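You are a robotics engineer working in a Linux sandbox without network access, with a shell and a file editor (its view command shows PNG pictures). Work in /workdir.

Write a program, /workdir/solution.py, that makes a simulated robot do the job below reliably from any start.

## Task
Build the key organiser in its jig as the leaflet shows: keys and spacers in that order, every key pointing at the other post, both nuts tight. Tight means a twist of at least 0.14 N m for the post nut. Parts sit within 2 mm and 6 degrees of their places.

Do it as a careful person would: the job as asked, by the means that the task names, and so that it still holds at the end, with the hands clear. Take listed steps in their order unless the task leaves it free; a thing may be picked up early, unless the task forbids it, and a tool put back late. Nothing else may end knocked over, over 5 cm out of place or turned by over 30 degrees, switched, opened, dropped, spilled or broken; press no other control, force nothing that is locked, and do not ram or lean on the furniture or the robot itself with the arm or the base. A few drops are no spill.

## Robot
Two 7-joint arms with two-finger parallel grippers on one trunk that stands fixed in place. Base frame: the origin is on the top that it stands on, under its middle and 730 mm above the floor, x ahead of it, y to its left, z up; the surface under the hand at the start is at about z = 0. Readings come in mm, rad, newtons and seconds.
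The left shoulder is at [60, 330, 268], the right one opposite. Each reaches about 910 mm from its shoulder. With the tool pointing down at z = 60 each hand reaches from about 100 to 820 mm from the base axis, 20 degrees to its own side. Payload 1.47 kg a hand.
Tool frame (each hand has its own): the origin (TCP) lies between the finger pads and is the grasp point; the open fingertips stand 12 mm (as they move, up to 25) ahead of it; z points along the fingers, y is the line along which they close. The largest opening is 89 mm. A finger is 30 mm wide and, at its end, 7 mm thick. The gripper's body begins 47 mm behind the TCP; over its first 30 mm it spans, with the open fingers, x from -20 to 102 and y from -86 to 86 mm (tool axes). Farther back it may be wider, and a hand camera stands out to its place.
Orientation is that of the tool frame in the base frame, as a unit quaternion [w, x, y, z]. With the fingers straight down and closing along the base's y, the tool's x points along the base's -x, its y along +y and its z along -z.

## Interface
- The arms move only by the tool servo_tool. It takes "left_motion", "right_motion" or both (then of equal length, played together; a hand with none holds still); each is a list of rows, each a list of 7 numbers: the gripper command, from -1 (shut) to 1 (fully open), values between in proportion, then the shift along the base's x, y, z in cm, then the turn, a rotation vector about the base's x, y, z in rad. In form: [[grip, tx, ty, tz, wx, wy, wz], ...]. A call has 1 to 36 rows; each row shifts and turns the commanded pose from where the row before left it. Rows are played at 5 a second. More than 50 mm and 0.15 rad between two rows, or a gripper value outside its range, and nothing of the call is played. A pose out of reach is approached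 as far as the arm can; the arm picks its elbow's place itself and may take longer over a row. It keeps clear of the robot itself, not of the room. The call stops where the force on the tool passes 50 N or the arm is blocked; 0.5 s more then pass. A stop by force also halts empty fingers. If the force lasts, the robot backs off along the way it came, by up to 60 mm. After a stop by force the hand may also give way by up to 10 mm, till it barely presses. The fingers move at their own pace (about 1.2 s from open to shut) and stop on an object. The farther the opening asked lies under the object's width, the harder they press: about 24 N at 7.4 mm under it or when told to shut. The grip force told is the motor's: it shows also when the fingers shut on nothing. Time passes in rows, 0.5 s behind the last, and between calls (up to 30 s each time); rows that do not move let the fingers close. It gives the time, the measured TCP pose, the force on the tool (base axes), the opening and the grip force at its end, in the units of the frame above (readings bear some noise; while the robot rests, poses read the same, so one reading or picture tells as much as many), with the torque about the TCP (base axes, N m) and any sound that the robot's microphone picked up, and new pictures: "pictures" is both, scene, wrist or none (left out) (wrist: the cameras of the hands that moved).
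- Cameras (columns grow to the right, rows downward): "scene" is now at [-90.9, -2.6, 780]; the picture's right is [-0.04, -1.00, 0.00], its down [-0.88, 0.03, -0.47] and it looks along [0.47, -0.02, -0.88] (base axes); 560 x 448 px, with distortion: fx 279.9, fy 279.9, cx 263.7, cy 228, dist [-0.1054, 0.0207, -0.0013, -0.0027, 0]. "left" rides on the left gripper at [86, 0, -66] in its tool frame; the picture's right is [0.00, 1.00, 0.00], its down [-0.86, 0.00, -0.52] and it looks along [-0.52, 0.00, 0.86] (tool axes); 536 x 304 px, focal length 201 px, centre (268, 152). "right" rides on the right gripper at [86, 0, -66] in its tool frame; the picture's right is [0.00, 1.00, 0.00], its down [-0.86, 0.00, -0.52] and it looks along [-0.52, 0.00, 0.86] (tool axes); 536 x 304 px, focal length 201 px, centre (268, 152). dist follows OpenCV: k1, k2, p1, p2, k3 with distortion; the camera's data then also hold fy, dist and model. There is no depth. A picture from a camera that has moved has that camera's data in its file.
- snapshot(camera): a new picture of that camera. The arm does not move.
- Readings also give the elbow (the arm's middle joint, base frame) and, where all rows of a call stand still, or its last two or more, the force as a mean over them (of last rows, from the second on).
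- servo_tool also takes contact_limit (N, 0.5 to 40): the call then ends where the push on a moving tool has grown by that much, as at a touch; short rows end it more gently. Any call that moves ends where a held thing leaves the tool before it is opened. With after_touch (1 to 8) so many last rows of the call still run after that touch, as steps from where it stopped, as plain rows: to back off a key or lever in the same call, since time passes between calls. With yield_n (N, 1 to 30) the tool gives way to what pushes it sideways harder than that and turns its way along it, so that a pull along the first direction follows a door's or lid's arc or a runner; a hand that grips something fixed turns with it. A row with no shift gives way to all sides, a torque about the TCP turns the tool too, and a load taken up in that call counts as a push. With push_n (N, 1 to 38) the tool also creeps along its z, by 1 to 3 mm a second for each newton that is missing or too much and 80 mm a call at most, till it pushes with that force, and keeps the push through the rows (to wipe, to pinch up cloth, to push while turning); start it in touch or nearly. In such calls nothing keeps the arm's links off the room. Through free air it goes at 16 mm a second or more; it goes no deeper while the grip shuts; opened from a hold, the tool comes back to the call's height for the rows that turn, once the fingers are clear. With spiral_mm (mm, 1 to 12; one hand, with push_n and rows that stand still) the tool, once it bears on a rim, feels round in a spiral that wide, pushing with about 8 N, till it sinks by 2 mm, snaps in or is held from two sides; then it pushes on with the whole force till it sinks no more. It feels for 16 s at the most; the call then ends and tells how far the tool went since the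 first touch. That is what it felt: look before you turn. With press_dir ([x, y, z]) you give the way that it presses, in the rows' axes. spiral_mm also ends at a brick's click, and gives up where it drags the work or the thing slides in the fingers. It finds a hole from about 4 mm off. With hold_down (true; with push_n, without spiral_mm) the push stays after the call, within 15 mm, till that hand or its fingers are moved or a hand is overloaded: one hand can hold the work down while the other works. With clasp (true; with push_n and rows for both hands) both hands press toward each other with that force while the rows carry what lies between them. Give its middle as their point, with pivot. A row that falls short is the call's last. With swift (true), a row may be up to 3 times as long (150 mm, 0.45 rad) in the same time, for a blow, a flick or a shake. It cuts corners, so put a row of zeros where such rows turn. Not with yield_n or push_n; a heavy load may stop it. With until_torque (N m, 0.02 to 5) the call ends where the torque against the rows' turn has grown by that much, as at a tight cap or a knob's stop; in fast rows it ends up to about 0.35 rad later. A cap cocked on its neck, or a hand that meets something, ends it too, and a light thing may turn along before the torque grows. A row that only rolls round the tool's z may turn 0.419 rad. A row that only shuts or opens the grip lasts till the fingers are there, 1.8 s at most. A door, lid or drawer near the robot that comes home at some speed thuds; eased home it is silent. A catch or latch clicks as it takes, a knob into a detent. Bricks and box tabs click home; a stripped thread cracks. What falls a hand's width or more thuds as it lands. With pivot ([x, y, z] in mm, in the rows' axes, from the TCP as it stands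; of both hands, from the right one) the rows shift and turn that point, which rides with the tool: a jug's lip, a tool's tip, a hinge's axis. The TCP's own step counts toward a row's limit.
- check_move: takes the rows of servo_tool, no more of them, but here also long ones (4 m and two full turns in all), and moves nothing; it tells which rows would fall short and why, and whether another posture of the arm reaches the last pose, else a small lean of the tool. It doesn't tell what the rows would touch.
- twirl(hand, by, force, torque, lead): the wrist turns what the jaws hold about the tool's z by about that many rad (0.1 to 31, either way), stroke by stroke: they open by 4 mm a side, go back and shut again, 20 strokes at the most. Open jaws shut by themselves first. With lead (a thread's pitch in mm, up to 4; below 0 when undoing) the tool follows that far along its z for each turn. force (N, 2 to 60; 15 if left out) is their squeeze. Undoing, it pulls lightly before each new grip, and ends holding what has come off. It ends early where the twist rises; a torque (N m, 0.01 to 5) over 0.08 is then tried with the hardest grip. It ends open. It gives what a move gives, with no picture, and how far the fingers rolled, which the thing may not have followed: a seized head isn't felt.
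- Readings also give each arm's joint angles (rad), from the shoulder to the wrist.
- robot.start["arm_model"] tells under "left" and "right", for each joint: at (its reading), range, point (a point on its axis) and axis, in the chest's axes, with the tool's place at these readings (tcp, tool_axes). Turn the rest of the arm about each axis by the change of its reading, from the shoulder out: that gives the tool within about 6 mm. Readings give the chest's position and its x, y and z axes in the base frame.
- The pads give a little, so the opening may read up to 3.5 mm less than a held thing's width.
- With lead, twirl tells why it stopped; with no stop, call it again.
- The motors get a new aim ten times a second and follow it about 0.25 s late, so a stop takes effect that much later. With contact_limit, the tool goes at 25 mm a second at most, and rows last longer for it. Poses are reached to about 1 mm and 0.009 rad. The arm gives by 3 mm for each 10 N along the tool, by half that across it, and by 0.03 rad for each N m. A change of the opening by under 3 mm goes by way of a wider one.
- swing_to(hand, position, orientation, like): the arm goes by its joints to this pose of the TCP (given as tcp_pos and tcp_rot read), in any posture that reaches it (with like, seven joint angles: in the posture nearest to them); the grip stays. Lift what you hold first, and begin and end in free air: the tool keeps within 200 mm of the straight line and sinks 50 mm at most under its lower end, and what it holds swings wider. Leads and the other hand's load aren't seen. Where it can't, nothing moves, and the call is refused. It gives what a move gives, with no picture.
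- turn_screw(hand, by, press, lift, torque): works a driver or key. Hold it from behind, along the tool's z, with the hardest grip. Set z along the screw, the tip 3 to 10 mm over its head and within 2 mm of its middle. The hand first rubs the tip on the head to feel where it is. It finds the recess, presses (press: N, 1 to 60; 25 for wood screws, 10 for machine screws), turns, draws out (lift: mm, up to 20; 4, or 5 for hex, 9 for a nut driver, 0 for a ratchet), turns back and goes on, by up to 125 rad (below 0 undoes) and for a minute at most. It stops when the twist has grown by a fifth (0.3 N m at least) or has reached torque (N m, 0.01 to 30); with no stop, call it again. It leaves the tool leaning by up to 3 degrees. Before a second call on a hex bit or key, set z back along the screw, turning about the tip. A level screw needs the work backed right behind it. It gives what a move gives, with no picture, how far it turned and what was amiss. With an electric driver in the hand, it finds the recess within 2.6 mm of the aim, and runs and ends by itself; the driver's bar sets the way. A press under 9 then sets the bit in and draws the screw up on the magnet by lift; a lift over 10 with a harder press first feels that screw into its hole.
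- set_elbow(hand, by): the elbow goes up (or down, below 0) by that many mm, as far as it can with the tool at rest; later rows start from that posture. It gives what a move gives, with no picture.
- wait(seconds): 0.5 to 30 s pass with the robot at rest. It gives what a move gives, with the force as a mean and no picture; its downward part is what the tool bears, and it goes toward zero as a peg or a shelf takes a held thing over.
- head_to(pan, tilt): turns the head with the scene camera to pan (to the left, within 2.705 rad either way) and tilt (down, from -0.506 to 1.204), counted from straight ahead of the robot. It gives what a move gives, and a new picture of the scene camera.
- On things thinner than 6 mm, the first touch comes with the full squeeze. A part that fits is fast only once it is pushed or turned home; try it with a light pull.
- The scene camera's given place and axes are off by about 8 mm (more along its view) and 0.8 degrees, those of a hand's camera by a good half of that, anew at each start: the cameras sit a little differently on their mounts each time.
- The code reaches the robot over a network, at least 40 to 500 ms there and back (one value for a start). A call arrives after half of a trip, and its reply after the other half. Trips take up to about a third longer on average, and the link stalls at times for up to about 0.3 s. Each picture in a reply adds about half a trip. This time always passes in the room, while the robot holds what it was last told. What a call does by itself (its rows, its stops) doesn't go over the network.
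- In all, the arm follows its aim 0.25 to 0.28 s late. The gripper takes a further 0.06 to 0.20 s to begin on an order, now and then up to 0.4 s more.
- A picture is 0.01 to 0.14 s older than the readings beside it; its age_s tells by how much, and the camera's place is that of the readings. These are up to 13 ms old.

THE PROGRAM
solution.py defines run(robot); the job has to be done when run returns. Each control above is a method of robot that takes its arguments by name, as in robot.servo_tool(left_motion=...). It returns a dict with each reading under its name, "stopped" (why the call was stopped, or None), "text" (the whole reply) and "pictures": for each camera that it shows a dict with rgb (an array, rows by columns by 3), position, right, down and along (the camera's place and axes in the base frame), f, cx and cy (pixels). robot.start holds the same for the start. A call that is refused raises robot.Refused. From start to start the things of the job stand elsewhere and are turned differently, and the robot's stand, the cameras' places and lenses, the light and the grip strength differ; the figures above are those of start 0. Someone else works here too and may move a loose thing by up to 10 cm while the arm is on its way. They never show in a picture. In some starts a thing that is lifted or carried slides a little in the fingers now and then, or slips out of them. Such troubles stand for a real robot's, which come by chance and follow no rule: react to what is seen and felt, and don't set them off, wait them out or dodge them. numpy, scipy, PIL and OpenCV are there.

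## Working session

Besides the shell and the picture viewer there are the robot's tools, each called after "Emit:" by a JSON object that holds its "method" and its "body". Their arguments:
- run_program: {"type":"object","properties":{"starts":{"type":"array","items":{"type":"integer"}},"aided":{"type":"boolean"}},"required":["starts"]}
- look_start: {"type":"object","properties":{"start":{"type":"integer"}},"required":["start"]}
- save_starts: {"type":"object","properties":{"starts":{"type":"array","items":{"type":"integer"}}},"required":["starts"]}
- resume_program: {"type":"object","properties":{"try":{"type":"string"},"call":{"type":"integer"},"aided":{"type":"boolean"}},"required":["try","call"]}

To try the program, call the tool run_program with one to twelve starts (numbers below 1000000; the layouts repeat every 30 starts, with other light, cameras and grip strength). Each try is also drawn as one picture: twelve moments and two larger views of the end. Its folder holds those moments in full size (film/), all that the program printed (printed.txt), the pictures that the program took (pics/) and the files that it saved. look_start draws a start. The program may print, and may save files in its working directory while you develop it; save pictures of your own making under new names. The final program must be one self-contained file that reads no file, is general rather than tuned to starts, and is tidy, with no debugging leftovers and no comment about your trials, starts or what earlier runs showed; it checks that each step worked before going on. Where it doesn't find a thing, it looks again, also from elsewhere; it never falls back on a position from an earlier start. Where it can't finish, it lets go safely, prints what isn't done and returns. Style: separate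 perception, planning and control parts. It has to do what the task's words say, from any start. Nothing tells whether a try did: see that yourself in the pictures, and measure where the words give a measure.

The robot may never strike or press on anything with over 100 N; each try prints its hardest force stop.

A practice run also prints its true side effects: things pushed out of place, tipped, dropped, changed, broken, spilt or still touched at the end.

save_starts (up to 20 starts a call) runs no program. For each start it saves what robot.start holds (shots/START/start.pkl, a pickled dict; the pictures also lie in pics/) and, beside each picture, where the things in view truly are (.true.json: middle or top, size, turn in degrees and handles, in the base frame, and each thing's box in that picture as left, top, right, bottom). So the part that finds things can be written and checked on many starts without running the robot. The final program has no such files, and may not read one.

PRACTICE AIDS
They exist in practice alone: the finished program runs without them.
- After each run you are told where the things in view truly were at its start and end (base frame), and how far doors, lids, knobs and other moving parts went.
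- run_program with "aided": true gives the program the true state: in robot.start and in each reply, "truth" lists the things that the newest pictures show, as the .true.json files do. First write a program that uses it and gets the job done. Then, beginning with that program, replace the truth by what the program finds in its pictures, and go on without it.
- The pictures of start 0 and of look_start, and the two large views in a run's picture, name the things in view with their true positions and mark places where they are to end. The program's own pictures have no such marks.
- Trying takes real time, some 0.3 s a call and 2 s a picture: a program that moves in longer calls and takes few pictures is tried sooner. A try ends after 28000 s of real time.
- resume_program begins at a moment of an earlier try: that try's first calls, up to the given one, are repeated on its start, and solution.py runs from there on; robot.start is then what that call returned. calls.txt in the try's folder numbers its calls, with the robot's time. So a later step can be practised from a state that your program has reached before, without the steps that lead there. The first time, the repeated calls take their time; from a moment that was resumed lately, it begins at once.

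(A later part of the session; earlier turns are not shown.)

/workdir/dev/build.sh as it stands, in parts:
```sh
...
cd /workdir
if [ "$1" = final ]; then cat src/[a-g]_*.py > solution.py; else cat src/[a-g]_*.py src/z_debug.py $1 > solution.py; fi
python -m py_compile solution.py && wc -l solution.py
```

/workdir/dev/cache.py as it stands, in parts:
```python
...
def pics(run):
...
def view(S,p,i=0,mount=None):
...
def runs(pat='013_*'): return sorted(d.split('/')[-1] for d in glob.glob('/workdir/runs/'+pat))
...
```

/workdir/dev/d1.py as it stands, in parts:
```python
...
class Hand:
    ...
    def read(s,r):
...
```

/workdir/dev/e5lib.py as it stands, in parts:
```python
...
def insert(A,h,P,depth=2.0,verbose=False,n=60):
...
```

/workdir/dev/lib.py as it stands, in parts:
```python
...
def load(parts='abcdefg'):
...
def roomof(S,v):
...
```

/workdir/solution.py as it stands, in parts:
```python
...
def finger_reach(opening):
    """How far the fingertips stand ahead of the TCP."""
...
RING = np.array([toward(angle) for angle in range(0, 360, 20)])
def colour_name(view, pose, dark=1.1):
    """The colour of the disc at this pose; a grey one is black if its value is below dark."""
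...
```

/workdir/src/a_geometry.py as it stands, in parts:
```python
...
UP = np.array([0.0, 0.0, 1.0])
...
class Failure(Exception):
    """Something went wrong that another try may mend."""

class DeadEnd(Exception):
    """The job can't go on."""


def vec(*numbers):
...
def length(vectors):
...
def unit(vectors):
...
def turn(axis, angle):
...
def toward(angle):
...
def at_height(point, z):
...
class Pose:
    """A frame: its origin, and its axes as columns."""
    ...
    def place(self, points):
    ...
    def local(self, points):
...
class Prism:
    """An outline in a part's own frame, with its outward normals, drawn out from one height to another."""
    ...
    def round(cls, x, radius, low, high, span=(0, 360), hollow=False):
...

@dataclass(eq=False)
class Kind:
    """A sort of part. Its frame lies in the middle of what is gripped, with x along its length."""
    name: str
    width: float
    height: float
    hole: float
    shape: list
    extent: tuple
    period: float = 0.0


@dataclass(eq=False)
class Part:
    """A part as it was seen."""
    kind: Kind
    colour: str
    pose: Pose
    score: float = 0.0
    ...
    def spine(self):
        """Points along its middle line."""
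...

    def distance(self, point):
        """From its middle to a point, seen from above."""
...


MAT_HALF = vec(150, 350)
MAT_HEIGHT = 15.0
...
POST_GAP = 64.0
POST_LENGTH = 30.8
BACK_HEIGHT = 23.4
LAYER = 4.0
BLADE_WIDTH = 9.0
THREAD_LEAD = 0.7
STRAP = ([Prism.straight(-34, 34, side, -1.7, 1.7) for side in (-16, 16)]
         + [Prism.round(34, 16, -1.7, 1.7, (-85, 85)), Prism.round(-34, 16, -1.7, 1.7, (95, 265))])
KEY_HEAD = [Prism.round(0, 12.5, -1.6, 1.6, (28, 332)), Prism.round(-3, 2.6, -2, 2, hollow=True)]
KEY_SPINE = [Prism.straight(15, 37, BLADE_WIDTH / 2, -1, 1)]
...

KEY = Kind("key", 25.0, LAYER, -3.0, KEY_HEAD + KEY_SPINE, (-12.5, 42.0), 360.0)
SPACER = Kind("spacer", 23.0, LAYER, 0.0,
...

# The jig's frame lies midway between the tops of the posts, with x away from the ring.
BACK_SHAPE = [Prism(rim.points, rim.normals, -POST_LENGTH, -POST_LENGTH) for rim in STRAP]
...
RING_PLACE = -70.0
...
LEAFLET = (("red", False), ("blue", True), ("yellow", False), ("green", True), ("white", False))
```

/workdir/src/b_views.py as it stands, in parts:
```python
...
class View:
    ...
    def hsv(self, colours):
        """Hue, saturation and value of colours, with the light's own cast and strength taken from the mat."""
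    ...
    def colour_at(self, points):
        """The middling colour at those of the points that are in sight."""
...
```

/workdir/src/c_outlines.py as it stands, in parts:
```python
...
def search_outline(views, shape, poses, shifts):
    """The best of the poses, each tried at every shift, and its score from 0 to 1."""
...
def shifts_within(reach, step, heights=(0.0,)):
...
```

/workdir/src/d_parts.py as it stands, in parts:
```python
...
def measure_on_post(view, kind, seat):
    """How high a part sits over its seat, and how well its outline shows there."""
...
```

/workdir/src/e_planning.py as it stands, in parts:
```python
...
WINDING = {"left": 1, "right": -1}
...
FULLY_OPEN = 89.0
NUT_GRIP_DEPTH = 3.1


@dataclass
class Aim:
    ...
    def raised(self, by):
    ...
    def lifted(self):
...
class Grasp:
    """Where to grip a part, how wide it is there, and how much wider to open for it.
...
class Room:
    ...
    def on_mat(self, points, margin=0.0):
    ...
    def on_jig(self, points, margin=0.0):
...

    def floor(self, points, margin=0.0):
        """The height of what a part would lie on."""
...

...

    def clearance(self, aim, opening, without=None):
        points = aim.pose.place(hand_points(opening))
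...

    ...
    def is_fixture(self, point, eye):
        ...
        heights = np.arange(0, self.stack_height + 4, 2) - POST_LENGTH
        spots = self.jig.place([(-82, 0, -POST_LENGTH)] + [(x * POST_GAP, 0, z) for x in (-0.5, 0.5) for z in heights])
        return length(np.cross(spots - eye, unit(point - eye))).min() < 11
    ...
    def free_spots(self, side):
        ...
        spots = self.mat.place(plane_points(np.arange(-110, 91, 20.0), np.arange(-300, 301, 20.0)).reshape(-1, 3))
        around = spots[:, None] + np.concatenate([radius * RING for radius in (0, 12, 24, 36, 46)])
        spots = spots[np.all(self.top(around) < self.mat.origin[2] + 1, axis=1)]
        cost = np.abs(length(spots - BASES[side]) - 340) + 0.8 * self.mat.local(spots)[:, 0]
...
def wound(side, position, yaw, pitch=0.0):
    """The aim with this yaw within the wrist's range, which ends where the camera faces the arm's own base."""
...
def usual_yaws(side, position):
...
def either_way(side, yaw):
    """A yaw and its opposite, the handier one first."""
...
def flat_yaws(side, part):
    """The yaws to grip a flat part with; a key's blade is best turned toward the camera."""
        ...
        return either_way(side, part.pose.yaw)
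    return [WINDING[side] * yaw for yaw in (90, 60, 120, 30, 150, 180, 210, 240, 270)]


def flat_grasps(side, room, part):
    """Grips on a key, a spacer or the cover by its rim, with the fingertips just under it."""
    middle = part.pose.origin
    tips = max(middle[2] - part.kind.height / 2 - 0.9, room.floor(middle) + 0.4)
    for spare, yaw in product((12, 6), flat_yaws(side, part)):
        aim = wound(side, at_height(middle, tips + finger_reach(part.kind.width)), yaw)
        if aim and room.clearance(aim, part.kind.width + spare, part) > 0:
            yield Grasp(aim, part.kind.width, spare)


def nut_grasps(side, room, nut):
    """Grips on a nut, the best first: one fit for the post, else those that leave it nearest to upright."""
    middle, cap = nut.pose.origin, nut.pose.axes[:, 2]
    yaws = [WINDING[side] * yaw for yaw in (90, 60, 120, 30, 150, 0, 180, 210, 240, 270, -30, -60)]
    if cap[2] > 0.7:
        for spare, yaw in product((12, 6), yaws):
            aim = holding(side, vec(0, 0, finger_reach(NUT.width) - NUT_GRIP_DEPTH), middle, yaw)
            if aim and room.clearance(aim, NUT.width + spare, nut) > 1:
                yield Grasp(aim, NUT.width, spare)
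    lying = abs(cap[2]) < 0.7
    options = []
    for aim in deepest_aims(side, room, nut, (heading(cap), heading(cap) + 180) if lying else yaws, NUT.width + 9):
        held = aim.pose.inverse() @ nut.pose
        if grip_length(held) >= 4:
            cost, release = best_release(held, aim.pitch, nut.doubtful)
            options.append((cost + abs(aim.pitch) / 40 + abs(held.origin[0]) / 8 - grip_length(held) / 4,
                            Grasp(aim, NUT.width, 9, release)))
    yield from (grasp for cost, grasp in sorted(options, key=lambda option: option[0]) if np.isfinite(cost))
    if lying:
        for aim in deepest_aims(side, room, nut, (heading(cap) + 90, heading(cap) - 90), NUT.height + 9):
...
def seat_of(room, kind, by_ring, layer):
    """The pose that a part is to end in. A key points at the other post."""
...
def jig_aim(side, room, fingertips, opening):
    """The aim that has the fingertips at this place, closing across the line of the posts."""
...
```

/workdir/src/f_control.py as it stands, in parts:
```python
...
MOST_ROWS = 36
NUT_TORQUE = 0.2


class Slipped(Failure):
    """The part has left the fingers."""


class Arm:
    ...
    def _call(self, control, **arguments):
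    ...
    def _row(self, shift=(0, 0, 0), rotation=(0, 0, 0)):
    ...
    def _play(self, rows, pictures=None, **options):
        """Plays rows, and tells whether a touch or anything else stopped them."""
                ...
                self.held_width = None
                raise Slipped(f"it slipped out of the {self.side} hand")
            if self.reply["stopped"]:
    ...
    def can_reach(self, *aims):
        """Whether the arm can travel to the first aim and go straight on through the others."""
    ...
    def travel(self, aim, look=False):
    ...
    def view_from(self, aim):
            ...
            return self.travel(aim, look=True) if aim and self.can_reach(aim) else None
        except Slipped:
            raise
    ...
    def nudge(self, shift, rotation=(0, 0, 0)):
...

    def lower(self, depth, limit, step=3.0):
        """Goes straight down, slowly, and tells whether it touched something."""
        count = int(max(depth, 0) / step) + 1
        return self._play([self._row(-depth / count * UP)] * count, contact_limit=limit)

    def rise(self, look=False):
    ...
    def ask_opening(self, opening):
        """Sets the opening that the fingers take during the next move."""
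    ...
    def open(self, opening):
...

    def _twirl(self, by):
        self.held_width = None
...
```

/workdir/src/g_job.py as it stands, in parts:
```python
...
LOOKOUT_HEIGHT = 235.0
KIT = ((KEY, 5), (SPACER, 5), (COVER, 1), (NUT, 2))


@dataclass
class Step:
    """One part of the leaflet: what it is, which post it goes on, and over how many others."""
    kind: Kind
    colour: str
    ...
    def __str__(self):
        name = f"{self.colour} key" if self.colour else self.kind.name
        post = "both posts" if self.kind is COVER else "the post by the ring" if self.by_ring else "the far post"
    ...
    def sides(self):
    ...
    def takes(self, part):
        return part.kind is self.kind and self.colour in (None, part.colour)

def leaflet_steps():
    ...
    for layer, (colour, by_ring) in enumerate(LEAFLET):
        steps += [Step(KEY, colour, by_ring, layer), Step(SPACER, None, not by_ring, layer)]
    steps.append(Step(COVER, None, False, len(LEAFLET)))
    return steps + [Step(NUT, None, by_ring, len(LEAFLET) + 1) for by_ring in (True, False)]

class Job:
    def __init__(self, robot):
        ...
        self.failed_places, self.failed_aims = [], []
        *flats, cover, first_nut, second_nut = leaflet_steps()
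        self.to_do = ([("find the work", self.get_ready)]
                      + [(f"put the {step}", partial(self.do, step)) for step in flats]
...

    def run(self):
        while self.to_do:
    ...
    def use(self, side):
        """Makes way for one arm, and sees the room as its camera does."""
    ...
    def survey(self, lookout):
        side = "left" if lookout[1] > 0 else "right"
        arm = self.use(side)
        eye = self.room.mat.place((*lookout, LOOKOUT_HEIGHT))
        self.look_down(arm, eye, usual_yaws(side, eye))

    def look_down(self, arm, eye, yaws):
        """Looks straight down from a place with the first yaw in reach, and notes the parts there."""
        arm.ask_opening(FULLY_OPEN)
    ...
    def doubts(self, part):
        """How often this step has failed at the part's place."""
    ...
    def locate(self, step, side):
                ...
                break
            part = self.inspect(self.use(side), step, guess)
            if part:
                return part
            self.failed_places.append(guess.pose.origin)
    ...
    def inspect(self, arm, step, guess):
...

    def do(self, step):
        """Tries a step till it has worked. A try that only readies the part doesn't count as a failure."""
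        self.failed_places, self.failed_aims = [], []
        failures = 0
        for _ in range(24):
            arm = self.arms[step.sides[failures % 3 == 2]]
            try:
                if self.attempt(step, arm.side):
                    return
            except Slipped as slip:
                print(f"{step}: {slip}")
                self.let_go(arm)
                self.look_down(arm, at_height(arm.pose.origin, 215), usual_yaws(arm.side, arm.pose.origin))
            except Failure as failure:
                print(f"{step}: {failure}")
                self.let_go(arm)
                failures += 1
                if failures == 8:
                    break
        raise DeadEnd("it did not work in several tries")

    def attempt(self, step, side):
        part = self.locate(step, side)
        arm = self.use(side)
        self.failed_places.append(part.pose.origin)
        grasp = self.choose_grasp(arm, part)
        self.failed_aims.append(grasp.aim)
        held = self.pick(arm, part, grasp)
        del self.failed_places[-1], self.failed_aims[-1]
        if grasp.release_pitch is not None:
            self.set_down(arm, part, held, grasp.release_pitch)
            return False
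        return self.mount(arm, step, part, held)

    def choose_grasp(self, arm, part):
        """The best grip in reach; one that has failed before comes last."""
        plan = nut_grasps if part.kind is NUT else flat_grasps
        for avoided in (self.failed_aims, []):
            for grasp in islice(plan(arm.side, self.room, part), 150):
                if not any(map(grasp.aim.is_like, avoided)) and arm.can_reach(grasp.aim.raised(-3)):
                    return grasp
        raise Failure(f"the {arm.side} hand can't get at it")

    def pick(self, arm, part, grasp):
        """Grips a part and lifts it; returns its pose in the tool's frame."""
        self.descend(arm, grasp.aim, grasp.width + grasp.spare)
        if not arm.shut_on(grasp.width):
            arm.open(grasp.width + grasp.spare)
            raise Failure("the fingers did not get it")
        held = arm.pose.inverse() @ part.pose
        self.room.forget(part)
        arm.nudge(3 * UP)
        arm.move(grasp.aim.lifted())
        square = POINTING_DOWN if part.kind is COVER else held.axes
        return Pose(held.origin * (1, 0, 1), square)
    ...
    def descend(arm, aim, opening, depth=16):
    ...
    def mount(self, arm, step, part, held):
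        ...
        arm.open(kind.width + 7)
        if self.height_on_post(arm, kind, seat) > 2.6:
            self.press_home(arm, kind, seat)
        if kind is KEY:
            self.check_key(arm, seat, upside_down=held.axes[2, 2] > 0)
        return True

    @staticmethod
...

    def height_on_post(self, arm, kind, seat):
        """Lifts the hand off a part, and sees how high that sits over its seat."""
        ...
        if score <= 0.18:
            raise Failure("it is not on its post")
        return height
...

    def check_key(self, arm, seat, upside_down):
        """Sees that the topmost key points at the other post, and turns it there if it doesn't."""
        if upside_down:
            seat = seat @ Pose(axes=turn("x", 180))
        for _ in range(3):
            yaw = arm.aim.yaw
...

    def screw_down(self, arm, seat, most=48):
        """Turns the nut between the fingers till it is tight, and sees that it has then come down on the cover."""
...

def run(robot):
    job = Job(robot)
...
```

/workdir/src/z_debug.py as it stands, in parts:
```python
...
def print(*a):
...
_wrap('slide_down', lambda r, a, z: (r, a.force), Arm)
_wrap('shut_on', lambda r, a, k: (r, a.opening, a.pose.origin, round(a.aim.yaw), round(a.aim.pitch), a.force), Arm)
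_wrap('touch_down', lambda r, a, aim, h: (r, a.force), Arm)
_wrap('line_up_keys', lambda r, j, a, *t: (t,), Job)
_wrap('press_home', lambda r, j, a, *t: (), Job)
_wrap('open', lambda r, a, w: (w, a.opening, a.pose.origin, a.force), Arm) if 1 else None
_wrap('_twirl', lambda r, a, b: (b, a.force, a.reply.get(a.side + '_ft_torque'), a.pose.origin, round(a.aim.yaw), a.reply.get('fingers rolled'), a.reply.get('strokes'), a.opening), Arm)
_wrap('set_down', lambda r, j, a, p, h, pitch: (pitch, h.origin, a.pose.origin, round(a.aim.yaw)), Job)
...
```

```bash
cd /workdir; cat > dev/t_post.py <<'E'
import sys,re,collections; sys.path.insert(0,'dev')
from cache import *
S=load(); D=collections.defaultdict(list); steps=S.leaflet_steps()
for r in runs('014_*')+runs('013_start4[23]'):
    P=pics(r); last=None; n=0
    for l in open('runs/%s/log.txt'%r):
        m=re.search(r'measure_on_post #(\d+)',l)
        if m: last=int(m[1])
        if 'done: put the' in l:
            st=steps[n]; n+=1; v=view(S,P[last]); room=roomof(S,v)
            nxt=[s for s in steps[n:] if s.by_ring==st.by_ring or s.kind is S.COVER or st.kind is S.COVER][:1]
            for tag,s in [('there',st)]+[('absent',s) for s in nxt]:
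                seat=S.seat_of(room,s.kind,s.by_ring,s.layer); shape=S.KEY_HEAD if s.kind is S.KEY else s.kind.shape
                pose,sc=S.search_outline([v],shape,[seat],S.shifts_within(.5,.5,np.arange(-5,9,.5)))
                c=v.colour_at(seat.place(7*S.RING+(0,0,2))); h=v.hsv(c) if c is not None else (0,0,0)
                D[s.colour or s.kind.name,tag].append((pose.origin[2]-seat.origin[2],sc,S.measure_on_post(v,s.kind,seat)[1],*h))
for k in sorted(D): A=np.array(D[k]); print(k,len(A),A.min(0),A.max(0))
E
OMP_NUM_THREADS=1 python dev/t_post.py
```

```text
('blue', 'absent') 10 [-1.5   0.42  0.42  5.97  0.04  0.26] [  0.5    0.47   0.47 356.13   0.15   0.32]
('blue', 'there') 10 [ -1.     0.46   0.46 222.75   0.07   0.31] [  0.5    0.63   0.63 356.13   0.63   0.93]
('cover', 'absent') 14 [-5.    0.19  0.12 20.9   0.61  1.16] [ 8.5   0.38  0.38 26.54  0.68  1.47]
('cover', 'there') 5 [-5.    0.22  0.17 21.6   0.61  0.9 ] [ 1.    0.55  0.55 24.71  0.71  1.39]
('green', 'absent') 9 [-5.    0.35  0.16  1.38  0.05  0.24] [  0.     0.43   0.41 347.15   0.31   0.39]
('green', 'there') 9 [-1.5   0.37  0.37 11.03  0.07  0.26] [  0.     0.47   0.47 338.53   0.55   0.68]
('nut', 'absent') 5 [ 4.    0.14  0.14 19.56  0.38  0.76] [ 8.5   0.22  0.22 27.3   0.67  1.78]
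('nut', 'there') 6 [-0.5   0.43  0.43 11.7   0.    0.87] [  1.5    0.52   0.52 233.25   0.02   1.29]
('red', 'there') 10 [-1.5   0.37  0.37  0.27  0.65  0.88] [  0.5    0.43   0.43 359.87   0.73   0.98]
('spacer', 'absent') 38 [-5.    0.31  0.12  1.32  0.1   0.23] [ -4.5    0.57   0.35 225.35   0.8    1.12]
('spacer', 'there') 42 [-2.    0.37  0.37  2.68  0.02  0.2 ] [  5.     0.62   0.62 357.29   0.39   1.41]
('white', 'absent') 7 [-5.    0.26  0.12 11.22  0.17  0.24] [-5.    0.44  0.28 52.75  0.41  0.35]
('white', 'there') 7 [-1.    0.43  0.43 14.69  0.    1.01] [  1.     0.5    0.5  344.59   0.06   1.11]
('yellow', 'absent') 9 [-5.    0.46  0.21 11.88  0.19  0.26] [-5.    0.5   0.3  34.58  0.34  0.33]
('yellow', 'there') 9 [-1.    0.35  0.35 43.91  0.74  1.07] [ 1.    0.41  0.41 46.79  0.8   1.2 ]
```

```bash
cd /workdir; sed -i "s/if 'done: put the' in l:/if 'PRINT done: put the' in l:/" dev/t_post.py; OMP_NUM_THREADS=1 python dev/t_post.py
```

```text
('blue', 'absent') 10 [-1.5   0.42  0.42  5.97  0.04  0.26] [  0.5    0.47   0.47 356.13   0.15   0.32]
('blue', 'there') 9 [ -1.     0.6    0.6  222.75   0.61   0.77] [  0.5    0.63   0.63 225.13   0.63   0.93]
('cover', 'absent') 12 [-5.    0.19  0.12 20.9   0.61  1.16] [ 8.5   0.38  0.38 26.54  0.68  1.47]
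('cover', 'there') 3 [-0.5   0.55  0.55 21.6   0.68  0.9 ] [ 1.    0.55  0.55 23.25  0.71  0.95]
('green', 'absent') 9 [-5.    0.35  0.16  1.38  0.05  0.24] [  0.     0.43   0.41 347.15   0.31   0.39]
('green', 'there') 7 [ -1.5    0.46   0.46 137.63   0.48   0.56] [  0.     0.47   0.47 144.67   0.55   0.68]
('nut', 'absent') 3 [ 4.    0.14  0.14 21.15  0.66  1.67] [ 8.    0.19  0.19 22.97  0.67  1.78]
('nut', 'there') 6 [-0.5   0.43  0.43 11.7   0.    0.87] [  1.5    0.52   0.52 233.25   0.02   1.29]
('red', 'there') 10 [-1.5   0.37  0.37  0.27  0.65  0.88] [  0.5    0.43   0.43 359.87   0.73   0.98]
('spacer', 'absent') 35 [-5.    0.31  0.12  1.32  0.39  0.55] [ -4.5    0.57   0.35 225.35   0.8    1.12]
('spacer', 'there') 40 [-2.    0.37  0.37  2.68  0.02  0.2 ] [  1.5    0.62   0.62 357.29   0.17   0.32]
('white', 'absent') 7 [-5.    0.26  0.12 11.22  0.17  0.24] [-5.    0.44  0.28 52.75  0.41  0.35]
('white', 'there') 7 [-1.    0.43  0.43 14.69  0.    1.01] [  1.     0.5    0.5  344.59   0.06   1.11]
('yellow', 'absent') 9 [-5.    0.46  0.21 11.88  0.19  0.26] [-5.    0.5   0.3  34.58  0.34  0.33]
('yellow', 'there') 9 [-1.    0.35  0.35 43.91  0.74  1.07] [ 1.    0.41  0.41 46.79  0.8   1.2 ]
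```

```bash
cd /workdir; python - <<'E'
p='src/a_geometry.py'; s=open(p).read()
a=s.index('@dataclass(eq=False)\nclass Kind:'); b=s.index('@dataclass(eq=False)\nclass Part:')
s=s[:a]+'''@dataclass(eq=False)
class Kind:
    """A sort of part. Its frame lies in the middle of what is gripped, with x along its length.

    Grips are places along it with its width there, and rest is half the length of the block it is laid out on.
    """
    name: str
    width: float
    height: float
    shape: list
    extent: tuple
    grips: list = None
    rest: float = 0.0
    hole: float = 0.0
    period: float = 0.0


'''+s[b:]
a=s.index('KEY = Kind('); b=s.index("# The jig's frame lies")
s=s[:a]+'''KEY = Kind("key", 25.0, LAYER, KEY_HEAD + KEY_SPINE, (-12.5, 42.0), rest=11.0, hole=-3.0, period=360.0,
           grips=[(x, 25.0) for x in (0, 6, -6, 11, -11)] + [(x, BLADE_WIDTH) for x in (30, 36, 42)])
SPACER = Kind("spacer", 23.0, LAYER, [Prism.round(0, 11.8, -1.6, 1.6), Prism.round(0, 2.6, -2, 2, hollow=True)],
              (-11.5, 11.5), rest=7.0, grips=[(x, 23.0) for x in (0, 6, -6, 11, -11)])
COVER = Kind("cover", 32.0, LAYER, STRAP + [Prism.round(x, 2.6, -2, 2, hollow=True) for x in (-32, 32)],
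             (-50.0, 50.0), rest=40.0, period=180.0, grips=[(x, 32.0) for x in (0, 20, -20, 34, -34, 44, -44)])
NUT = Kind("nut", 19.5, 10.0, [Prism.round(0, 9.6, -4.6, 2.7)], (-9.75, 9.75))

'''+s[b:]
s=s.replace("BACK_HEIGHT = 23.4\n","BACK_HEIGHT = 23.4\nREST_HEIGHT = 10.0\n")
s=s.replace('''class DeadEnd(Exception):''','''class Lost(Failure):
    """The part is neither in the fingers nor where it was put."""


class DeadEnd(Exception):''')
s=s.replace('''    def distance(self, point):''','''    def reach(self, way):
        """How far it extends from its middle in a level direction."""
        return ((self.spine - self.pose.origin) @ way).max() + self.kind.width / 2

    def distance(self, point):''')
open(p,'w').write(s)

p='src/e_planning.py'; s=open(p).read()
a=s.index('    def floor(self'); b=s.index('    def clearance(')
s=s[:a]+'''    def on_strap(self, points, margin=0.0):
        x, y, _ = np.abs(np.moveaxis(self.jig.local(points), -1, 0))
        return np.hypot(np.maximum(x - 34, 0), y) < COVER.width / 2 + margin

    def floor(self, points, margin=0.0):
        """The height of what a part would lie on."""
        back, closed = MAT_HEIGHT + BACK_HEIGHT, LAYER * len(LEAFLET) + COVER.height
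        on_cover = self.on_strap(points, margin) & (self.stack_height >= closed)
        return np.select([on_cover, self.on_jig(points, margin), self.on_mat(points, margin)],
                         [back + closed, back, MAT_HEIGHT], 0.0)

    def top(self, points, without=None, margin=1.2):
        """The height of all that stands on the table. The leaflet leans back from behind the mat."""
        def near(spots, radius):
            return length(points[..., None, :2] - np.array(spots)[:, :2]).min(axis=-1) < radius + margin

        def on_rest(part):
            return np.all(np.abs(part.pose.local(points)[..., :2]) < vec(part.kind.rest, 7) + margin, axis=-1)

        flat_stack = min(self.stack_height, LAYER * len(LEAFLET) + COVER.height)
        posts = [self.post(False), self.post(True)]
        things = [(self.on_strap(points, margin), MAT_HEIGHT + BACK_HEIGHT + flat_stack),
                  (near(posts, NUT.width / 2), MAT_HEIGHT + BACK_HEIGHT + self.stack_height),
                  (near(posts, 4), self.jig.origin[2])]
        things += [(on_rest(part), MAT_HEIGHT + REST_HEIGHT) for part in self.rests]
        things += [(near(part.spine, part.kind.width / 2 + 1), self.floor(part.pose.origin) + 13 + 7 * (part.kind is NUT))
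                   for part in self.parts if without is None or part.distance(without.pose.origin) > 12]
        leaflet = 1.5 * (self.mat.local(points)[..., 0] - MAT_HALF[0] - 15)
        return np.max([self.floor(points, margin), leaflet, *(there * height for there, height in things)], axis=0)

'''+s[b:]
s=s.replace("spots = self.jig.place([(-82, 0, -POST_LENGTH)] + [(x * POST_GAP, 0, z) for x in (-0.5, 0.5) for z in heights])",
 "spots = self.jig.place([(RING_PLACE, 0, -POST_LENGTH), *product((-POST_GAP / 2, POST_GAP / 2), [0], heights)])")
s=s.replace("for radius in (0, 12, 24, 36, 46)])","for radius in (0, 12, 24, 35, 46, 55)])")
s=s.replace("< self.mat.origin[2] + 1, axis=1)]","< MAT_HEIGHT + 1, axis=1)]")
s=s.replace("    return [WINDING[side] * yaw for yaw in (90, 60, 120, 30, 150, 180, 210, 240, 270)]","    return [WINDING[side] * yaw for yaw in (90, 60, 120, 30, 150, 0, 180, 210, 240, 270)]")
a=s.index('def flat_grasps('); b=s.index('def nut_grasps(')
s=s[:a]+'''def flat_grasps(side, room, part):
    """Grips on a flat part's rim, with the fingertips just under it. Those off its middle serve to move it."""
    kind, middle = part.kind, part.pose.origin
    for (offset, width), spare, yaw in product(kind.grips, (12, 6), flat_yaws(side, part)):
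        place = middle + offset * toward(part.pose.yaw if kind.period else yaw)
        tips = max(middle[2] - kind.height / 2 - (0.9 if width == kind.width else 6), room.floor(middle) + 0.4)
        aim = wound(side, at_height(place, tips + finger_reach(width)), yaw)
        if aim and room.clearance(aim, width + spare, part) > 0:
            yield Grasp(aim, width, spare, 0.0 if offset else None)


def shoves(side, room, part):
    """Strokes of the shut fingers that push a part out of a tight place, the lowest and freest first."""
    options = []
    for angle, aside in product(part.pose.yaw + np.arange(0, 360, 22.5), (0, -10, 10)):
        way, middle = toward(angle), at_height(part.pose.origin, MAT_HEIGHT + finger_reach(0))
        stroke = np.outer(np.arange(-13, SHOVE, 5) - part.reach(-way), way) + middle + aside * toward(angle + 90)
        ahead = part.spine[:, None, None] + np.outer((15, 30, 45, 60), way)[:, None] + part.kind.width / 2 * RING
        for yaw in either_way(side, angle + 90):
            aims = [wound(side, place, yaw) for place in stroke]
            if all(aims) and room.on_mat(ahead).all():
                lift = 0.8 - min(room.clearance(aim, 0, part) for aim in aims)
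                crowding = room.top(ahead, part, margin=0).mean() - MAT_HEIGHT
                options.append((lift + crowding + abs(aside) / 10, aims[0].raised(lift), aims[-1].raised(lift)))
                break
    return [option[1:] for option in sorted(options, key=lambda option: option[0])]


'''+s[b:]
s=s.replace("NUT_GRIP_DEPTH = 3.1\n","NUT_GRIP_DEPTH = 3.1\nSHOVE = 40.0\n")
open(p,'w').write(s)

p='src/f_control.py'; s=open(p).read()
s=s.replace('''NUT_TORQUE = 0.2


class Slipped(Failure):
    """The part has left the fingers."""
''','''HARDEST_GRIP = 60
''')
s=s.replace("raise Slipped(","raise Lost(").replace("except Slipped:","except Lost:")
s=s.replace('''    def lower(self, depth, limit, step=3.0):
        """Goes straight down, slowly, and tells whether it touched something."""
        count = int(max(depth, 0) / step) + 1
        return self._play([self._row(-depth / count * UP)] * count, contact_limit=limit)
''','''    def feel(self, shift, limit, step=3.0):
        """Goes straight on, slowly, and tells whether it met so much force."""
        count = int(length(shift) / step) + 1
        return self._play([self._row(shift / count)] * count, contact_limit=limit)

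    def lower(self, depth, limit, step=3.0):
        return self.feel(-depth * UP, limit, step)
''')
a=s.index('    def _twirl(')
s=s[:a]+'''    def _twirl(self, by, torque, force):
        self.held_width = None
        lead = float(np.copysign(THREAD_LEAD, by))
        self._call(self.robot.twirl, hand=self.side, by=by, lead=lead, torque=torque, force=force)
        self.ask_opening(self.opening)

    def screw(self, most, torque, force=15):
        """Turns the nut between the fingers by so many rad at most, and tells whether it took the torque."""
        while most > 1:
            self._twirl(min(most, 31), torque, force)
            if self.reply["stopped"]:
                return "torque asked" in self.reply["stopped"]
            most -= max(abs(self.reply["fingers rolled"]), 1)
        return False

    def unscrew(self, by):
        self._twirl(-by, 0.3, HARDEST_GRIP)
'''
open(p,'w').write(s)

p='src/g_job.py'; s=open(p).read()
s=s.replace('''KIT = ((KEY, 5), (SPACER, 5), (COVER, 1), (NUT, 2))
''','''KIT = ((KEY, 5), (SPACER, 5), (COVER, 1), (NUT, 2))

# Torques in N m. A nut is tight from 0.14 on; a weak grip may slip before the higher ones.
RUN_DOWN_TORQUES = (0.19, 0.19, 0.17, 0.15)
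FIRM_TORQUE = 0.25
PROOF_TORQUE = 0.15
''')
s=s.replace('''name = f"{self.colour} key" if self.colour else self.kind.name''','''name = f"{self.colour} key" if self.kind is KEY else self.kind.name''')
s=s.replace("return part.kind is self.kind and self.colour in (None, part.colour)","return part.kind is self.kind and part.colour == self.colour")
s=s.replace("Step(SPACER, None,",'Step(SPACER, "black",').replace("Step(COVER, None,",'Step(COVER, "leather",').replace("Step(NUT, None,",'Step(NUT, "steel",')
s=s.replace('''        *flats, cover, first_nut, second_nut = leaflet_steps()
''','''        steps = leaflet_steps()
        putting = [(f"put the {step}", partial(self.do, step)) for step in steps]
''')
a=s.index('        self.to_do = (['); b=s.index('    def run(self):')
s=s[:a]+'''        self.to_do = [("find the work", self.get_ready), *putting[:-3],
                      ("line up the keys", lambda: self.line_up_keys(self.use("left"))), *putting[-3:],
                      *((f"tighten the {step}", partial(self.firm_up, step)) for step in steps[-2:])]

'''+s[b:]
s=s.replace('''            part = self.inspect(self.use(side), step, guess)
            if part:
''','''            arm = self.use(side)
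            if self.doubts(guess) >= 2 and (step.kind is not NUT or self.room.on_jig(guess.pose.origin, 15)):
                self.shove(arm, guess)
            part = self.inspect(arm, step, guess)
            if part:
''')
a=s.index('    def do(self, step):'); b=s.index('    def attempt(')
s=s[:a]+'''    def do(self, step):
        """Tries a step till it has worked. A try that only readies the part doesn't count as a failure."""
        self.failed_places, self.failed_aims = [], []
        failures, action = 0, self.attempt
        for _ in range(30):
            side = step.sides[failures % 3 == 2]
            try:
                if action(step, side):
                    return
                action = self.attempt
            except Failure as failure:
                print(f"{step}: {failure}")
                self.let_go(self.arms[side])
                lost = isinstance(failure, Lost)
                failures, action = failures + (not lost), self.recover if lost else self.attempt
                if failures == 10:
                    break
        raise DeadEnd("it did not work in several tries")

    def recover(self, step, side):
        """Looks where a lost part has gone. If it has fallen onto its post, the step goes on from there."""
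        arm = self.use(side)
        seat = seat_of(self.room, step.kind, step.by_ring, step.layer)
        post = at_height(self.room.post(step.by_ring), seat.origin[2])
        self.look_down(arm, at_height(arm.pose.origin, 215), usual_yaws(side, arm.pose.origin))
        view = self.look_down(arm, post + 150 * UP, usual_yaws(side, post))
        colour = view and colour_name(view, Pose(post))
        if colour not in (("black", "white") if step.kind is NUT else (step.colour,)):
            return False
        self.room.stack_height = LAYER * step.layer + step.kind.height
        arm.travel(jig_aim(side, self.room, seat.origin, FULLY_OPEN).lifted())
        if step.kind is NUT:
            self.reach_for_nut(arm, seat, self.height_on_post(arm, NUT, seat))
            self.screw_down(arm, seat)
        else:
            self.check_seat(arm, step.kind, seat)
        return True

'''+s[b:]
s=s.replace('''        raise Failure(f"the {arm.side} hand can't get at it")
''','''        raise Failure(f"the {arm.side} hand can't get at it")

    def shove(self, arm, part):
        """Pushes a part that leans or lies hemmed in toward open ground, each time with another stroke."""
        for start, end in shoves(arm.side, self.room, part):
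            if not any(map(start.is_like, self.failed_aims)) and arm.can_reach(start, end):
                self.failed_aims.append(start)
                self.descend(arm, start, 0)
                arm.feel(end.position - start.position, 5)
                arm.nudge(3 * unit(start.position - end.position))
                arm.rise()
                return
''')
s=s.replace('''        if self.height_on_post(arm, kind, seat) > 2.6:
            self.press_home(arm, kind, seat)
        if kind is KEY:
            self.check_key(arm, seat, upside_down=held.axes[2, 2] > 0)
        return True
''','''        self.check_seat(arm, kind, seat, upside_down=held.axes[2, 2] > 0)
        return True
''')
s=s.replace('''    def height_on_post(self, arm, kind, seat):''','''    def check_seat(self, arm, kind, seat, upside_down=False):
        """Sees that a flat part is all the way down and turned the right way, and mends what isn't."""
        if self.height_on_post(arm, kind, seat) > 2.6:
            self.press_home(arm, kind, seat)
        if kind is KEY:
            self.check_key(arm, seat @ Pose(axes=turn("x", 180 * upside_down)))

    def height_on_post(self, arm, kind, seat):''')
s=s.replace('''raise Failure("it is not on its post")''','''raise Lost("it is not on its post")''')
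s=s.replace('''    def check_key(self, arm, seat, upside_down):''','''    def check_key(self, arm, seat):''')
s=s.replace('''        if upside_down:
            seat = seat @ Pose(axes=turn("x", 180))
''','')
a=s.index('    def screw_down('); b=s.index('def run(robot):')
s=s[:a]+'''    def screw_down(self, arm, seat):
        """Turns the nut between the fingers till it is tight, and sees that it has then come down on the cover."""
        down = False
        for torque in RUN_DOWN_TORQUES:
            tight = arm.screw(10 if down else 46, torque)
            arm.open(NUT.width + 12)
            height = self.height_on_post(arm, NUT, seat)
            down = height < 2.6
            if tight and down:
                return
            self.reach_for_nut(arm, seat, height)
            if tight:
                arm.unscrew(3)
        raise DeadEnd("the nut does not come tight")

    def reach_for_nut(self, arm, seat, height=0.0):
        fingertips = seat.origin + (max(height, 0) - NUT_GRIP_DEPTH + 0.6) * UP
        try:
            self.descend(arm, jig_aim(arm.side, self.room, fingertips, NUT.width), NUT.width + 12)
        except Failure as failure:
            raise DeadEnd(f"the nut on the post is out of reach ({failure})") from None

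    def firm_up(self, step):
        """Gives a nut its last turn once both are on, since one may slacken the other."""
        arm = self.use(step.sides[0])
        seat = seat_of(self.room, NUT, step.by_ring, step.layer)
        for _ in range(3):
            self.reach_for_nut(arm, seat)
            tight = arm.screw(3, FIRM_TORQUE, HARDEST_GRIP) or arm.screw(3, PROOF_TORQUE, HARDEST_GRIP)
            arm.open(NUT.width + 12)
            arm.rise()
            if tight:
                return
        raise DeadEnd("the nut does not take the torque")


'''+s[b:]
open(p,'w').write(s)
p='src/z_debug.py'; s=open(p).read()
s=s.replace("_wrap('_twirl', lambda r, a, b: (b,","_wrap('_twirl', lambda r, a, b, t, f: (b, t, f,")
s=s.replace("(r, a.opening, a.pose.origin, round(a.aim.yaw), round(a.aim.pitch), a.force), Arm)","(r, a.opening, a.pose.origin, round(a.aim.yaw), round(a.aim.pitch), a.force, a.reply[a.side + '_finger_force']), Arm)")
s=s.replace("_wrap('press_home'","_wrap('shove', lambda r, j, a, p: (p.name, p.pose.origin, j.failed_aims[-1:], a.pose.origin), Job)\n_wrap('recover', lambda r, j, *a: (r,), Job)\n_wrap('press_home'")
open(p,'w').write(s)
E
dev/build.sh final; python dev/lint.py; grep -n "self.mat.origin\[2\]\|mat.origin\[2\]" solution.py
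```

```text
1763 solution.py
long lines [855]
381:        lift = MAT_HEIGHT - self.mat.origin[2]
430:            local = self.mat.local(view.on_plane(pixels, self.mat.origin[2]))
659:    top = mat.origin[2] + BACK_HEIGHT + POST_LENGTH
```

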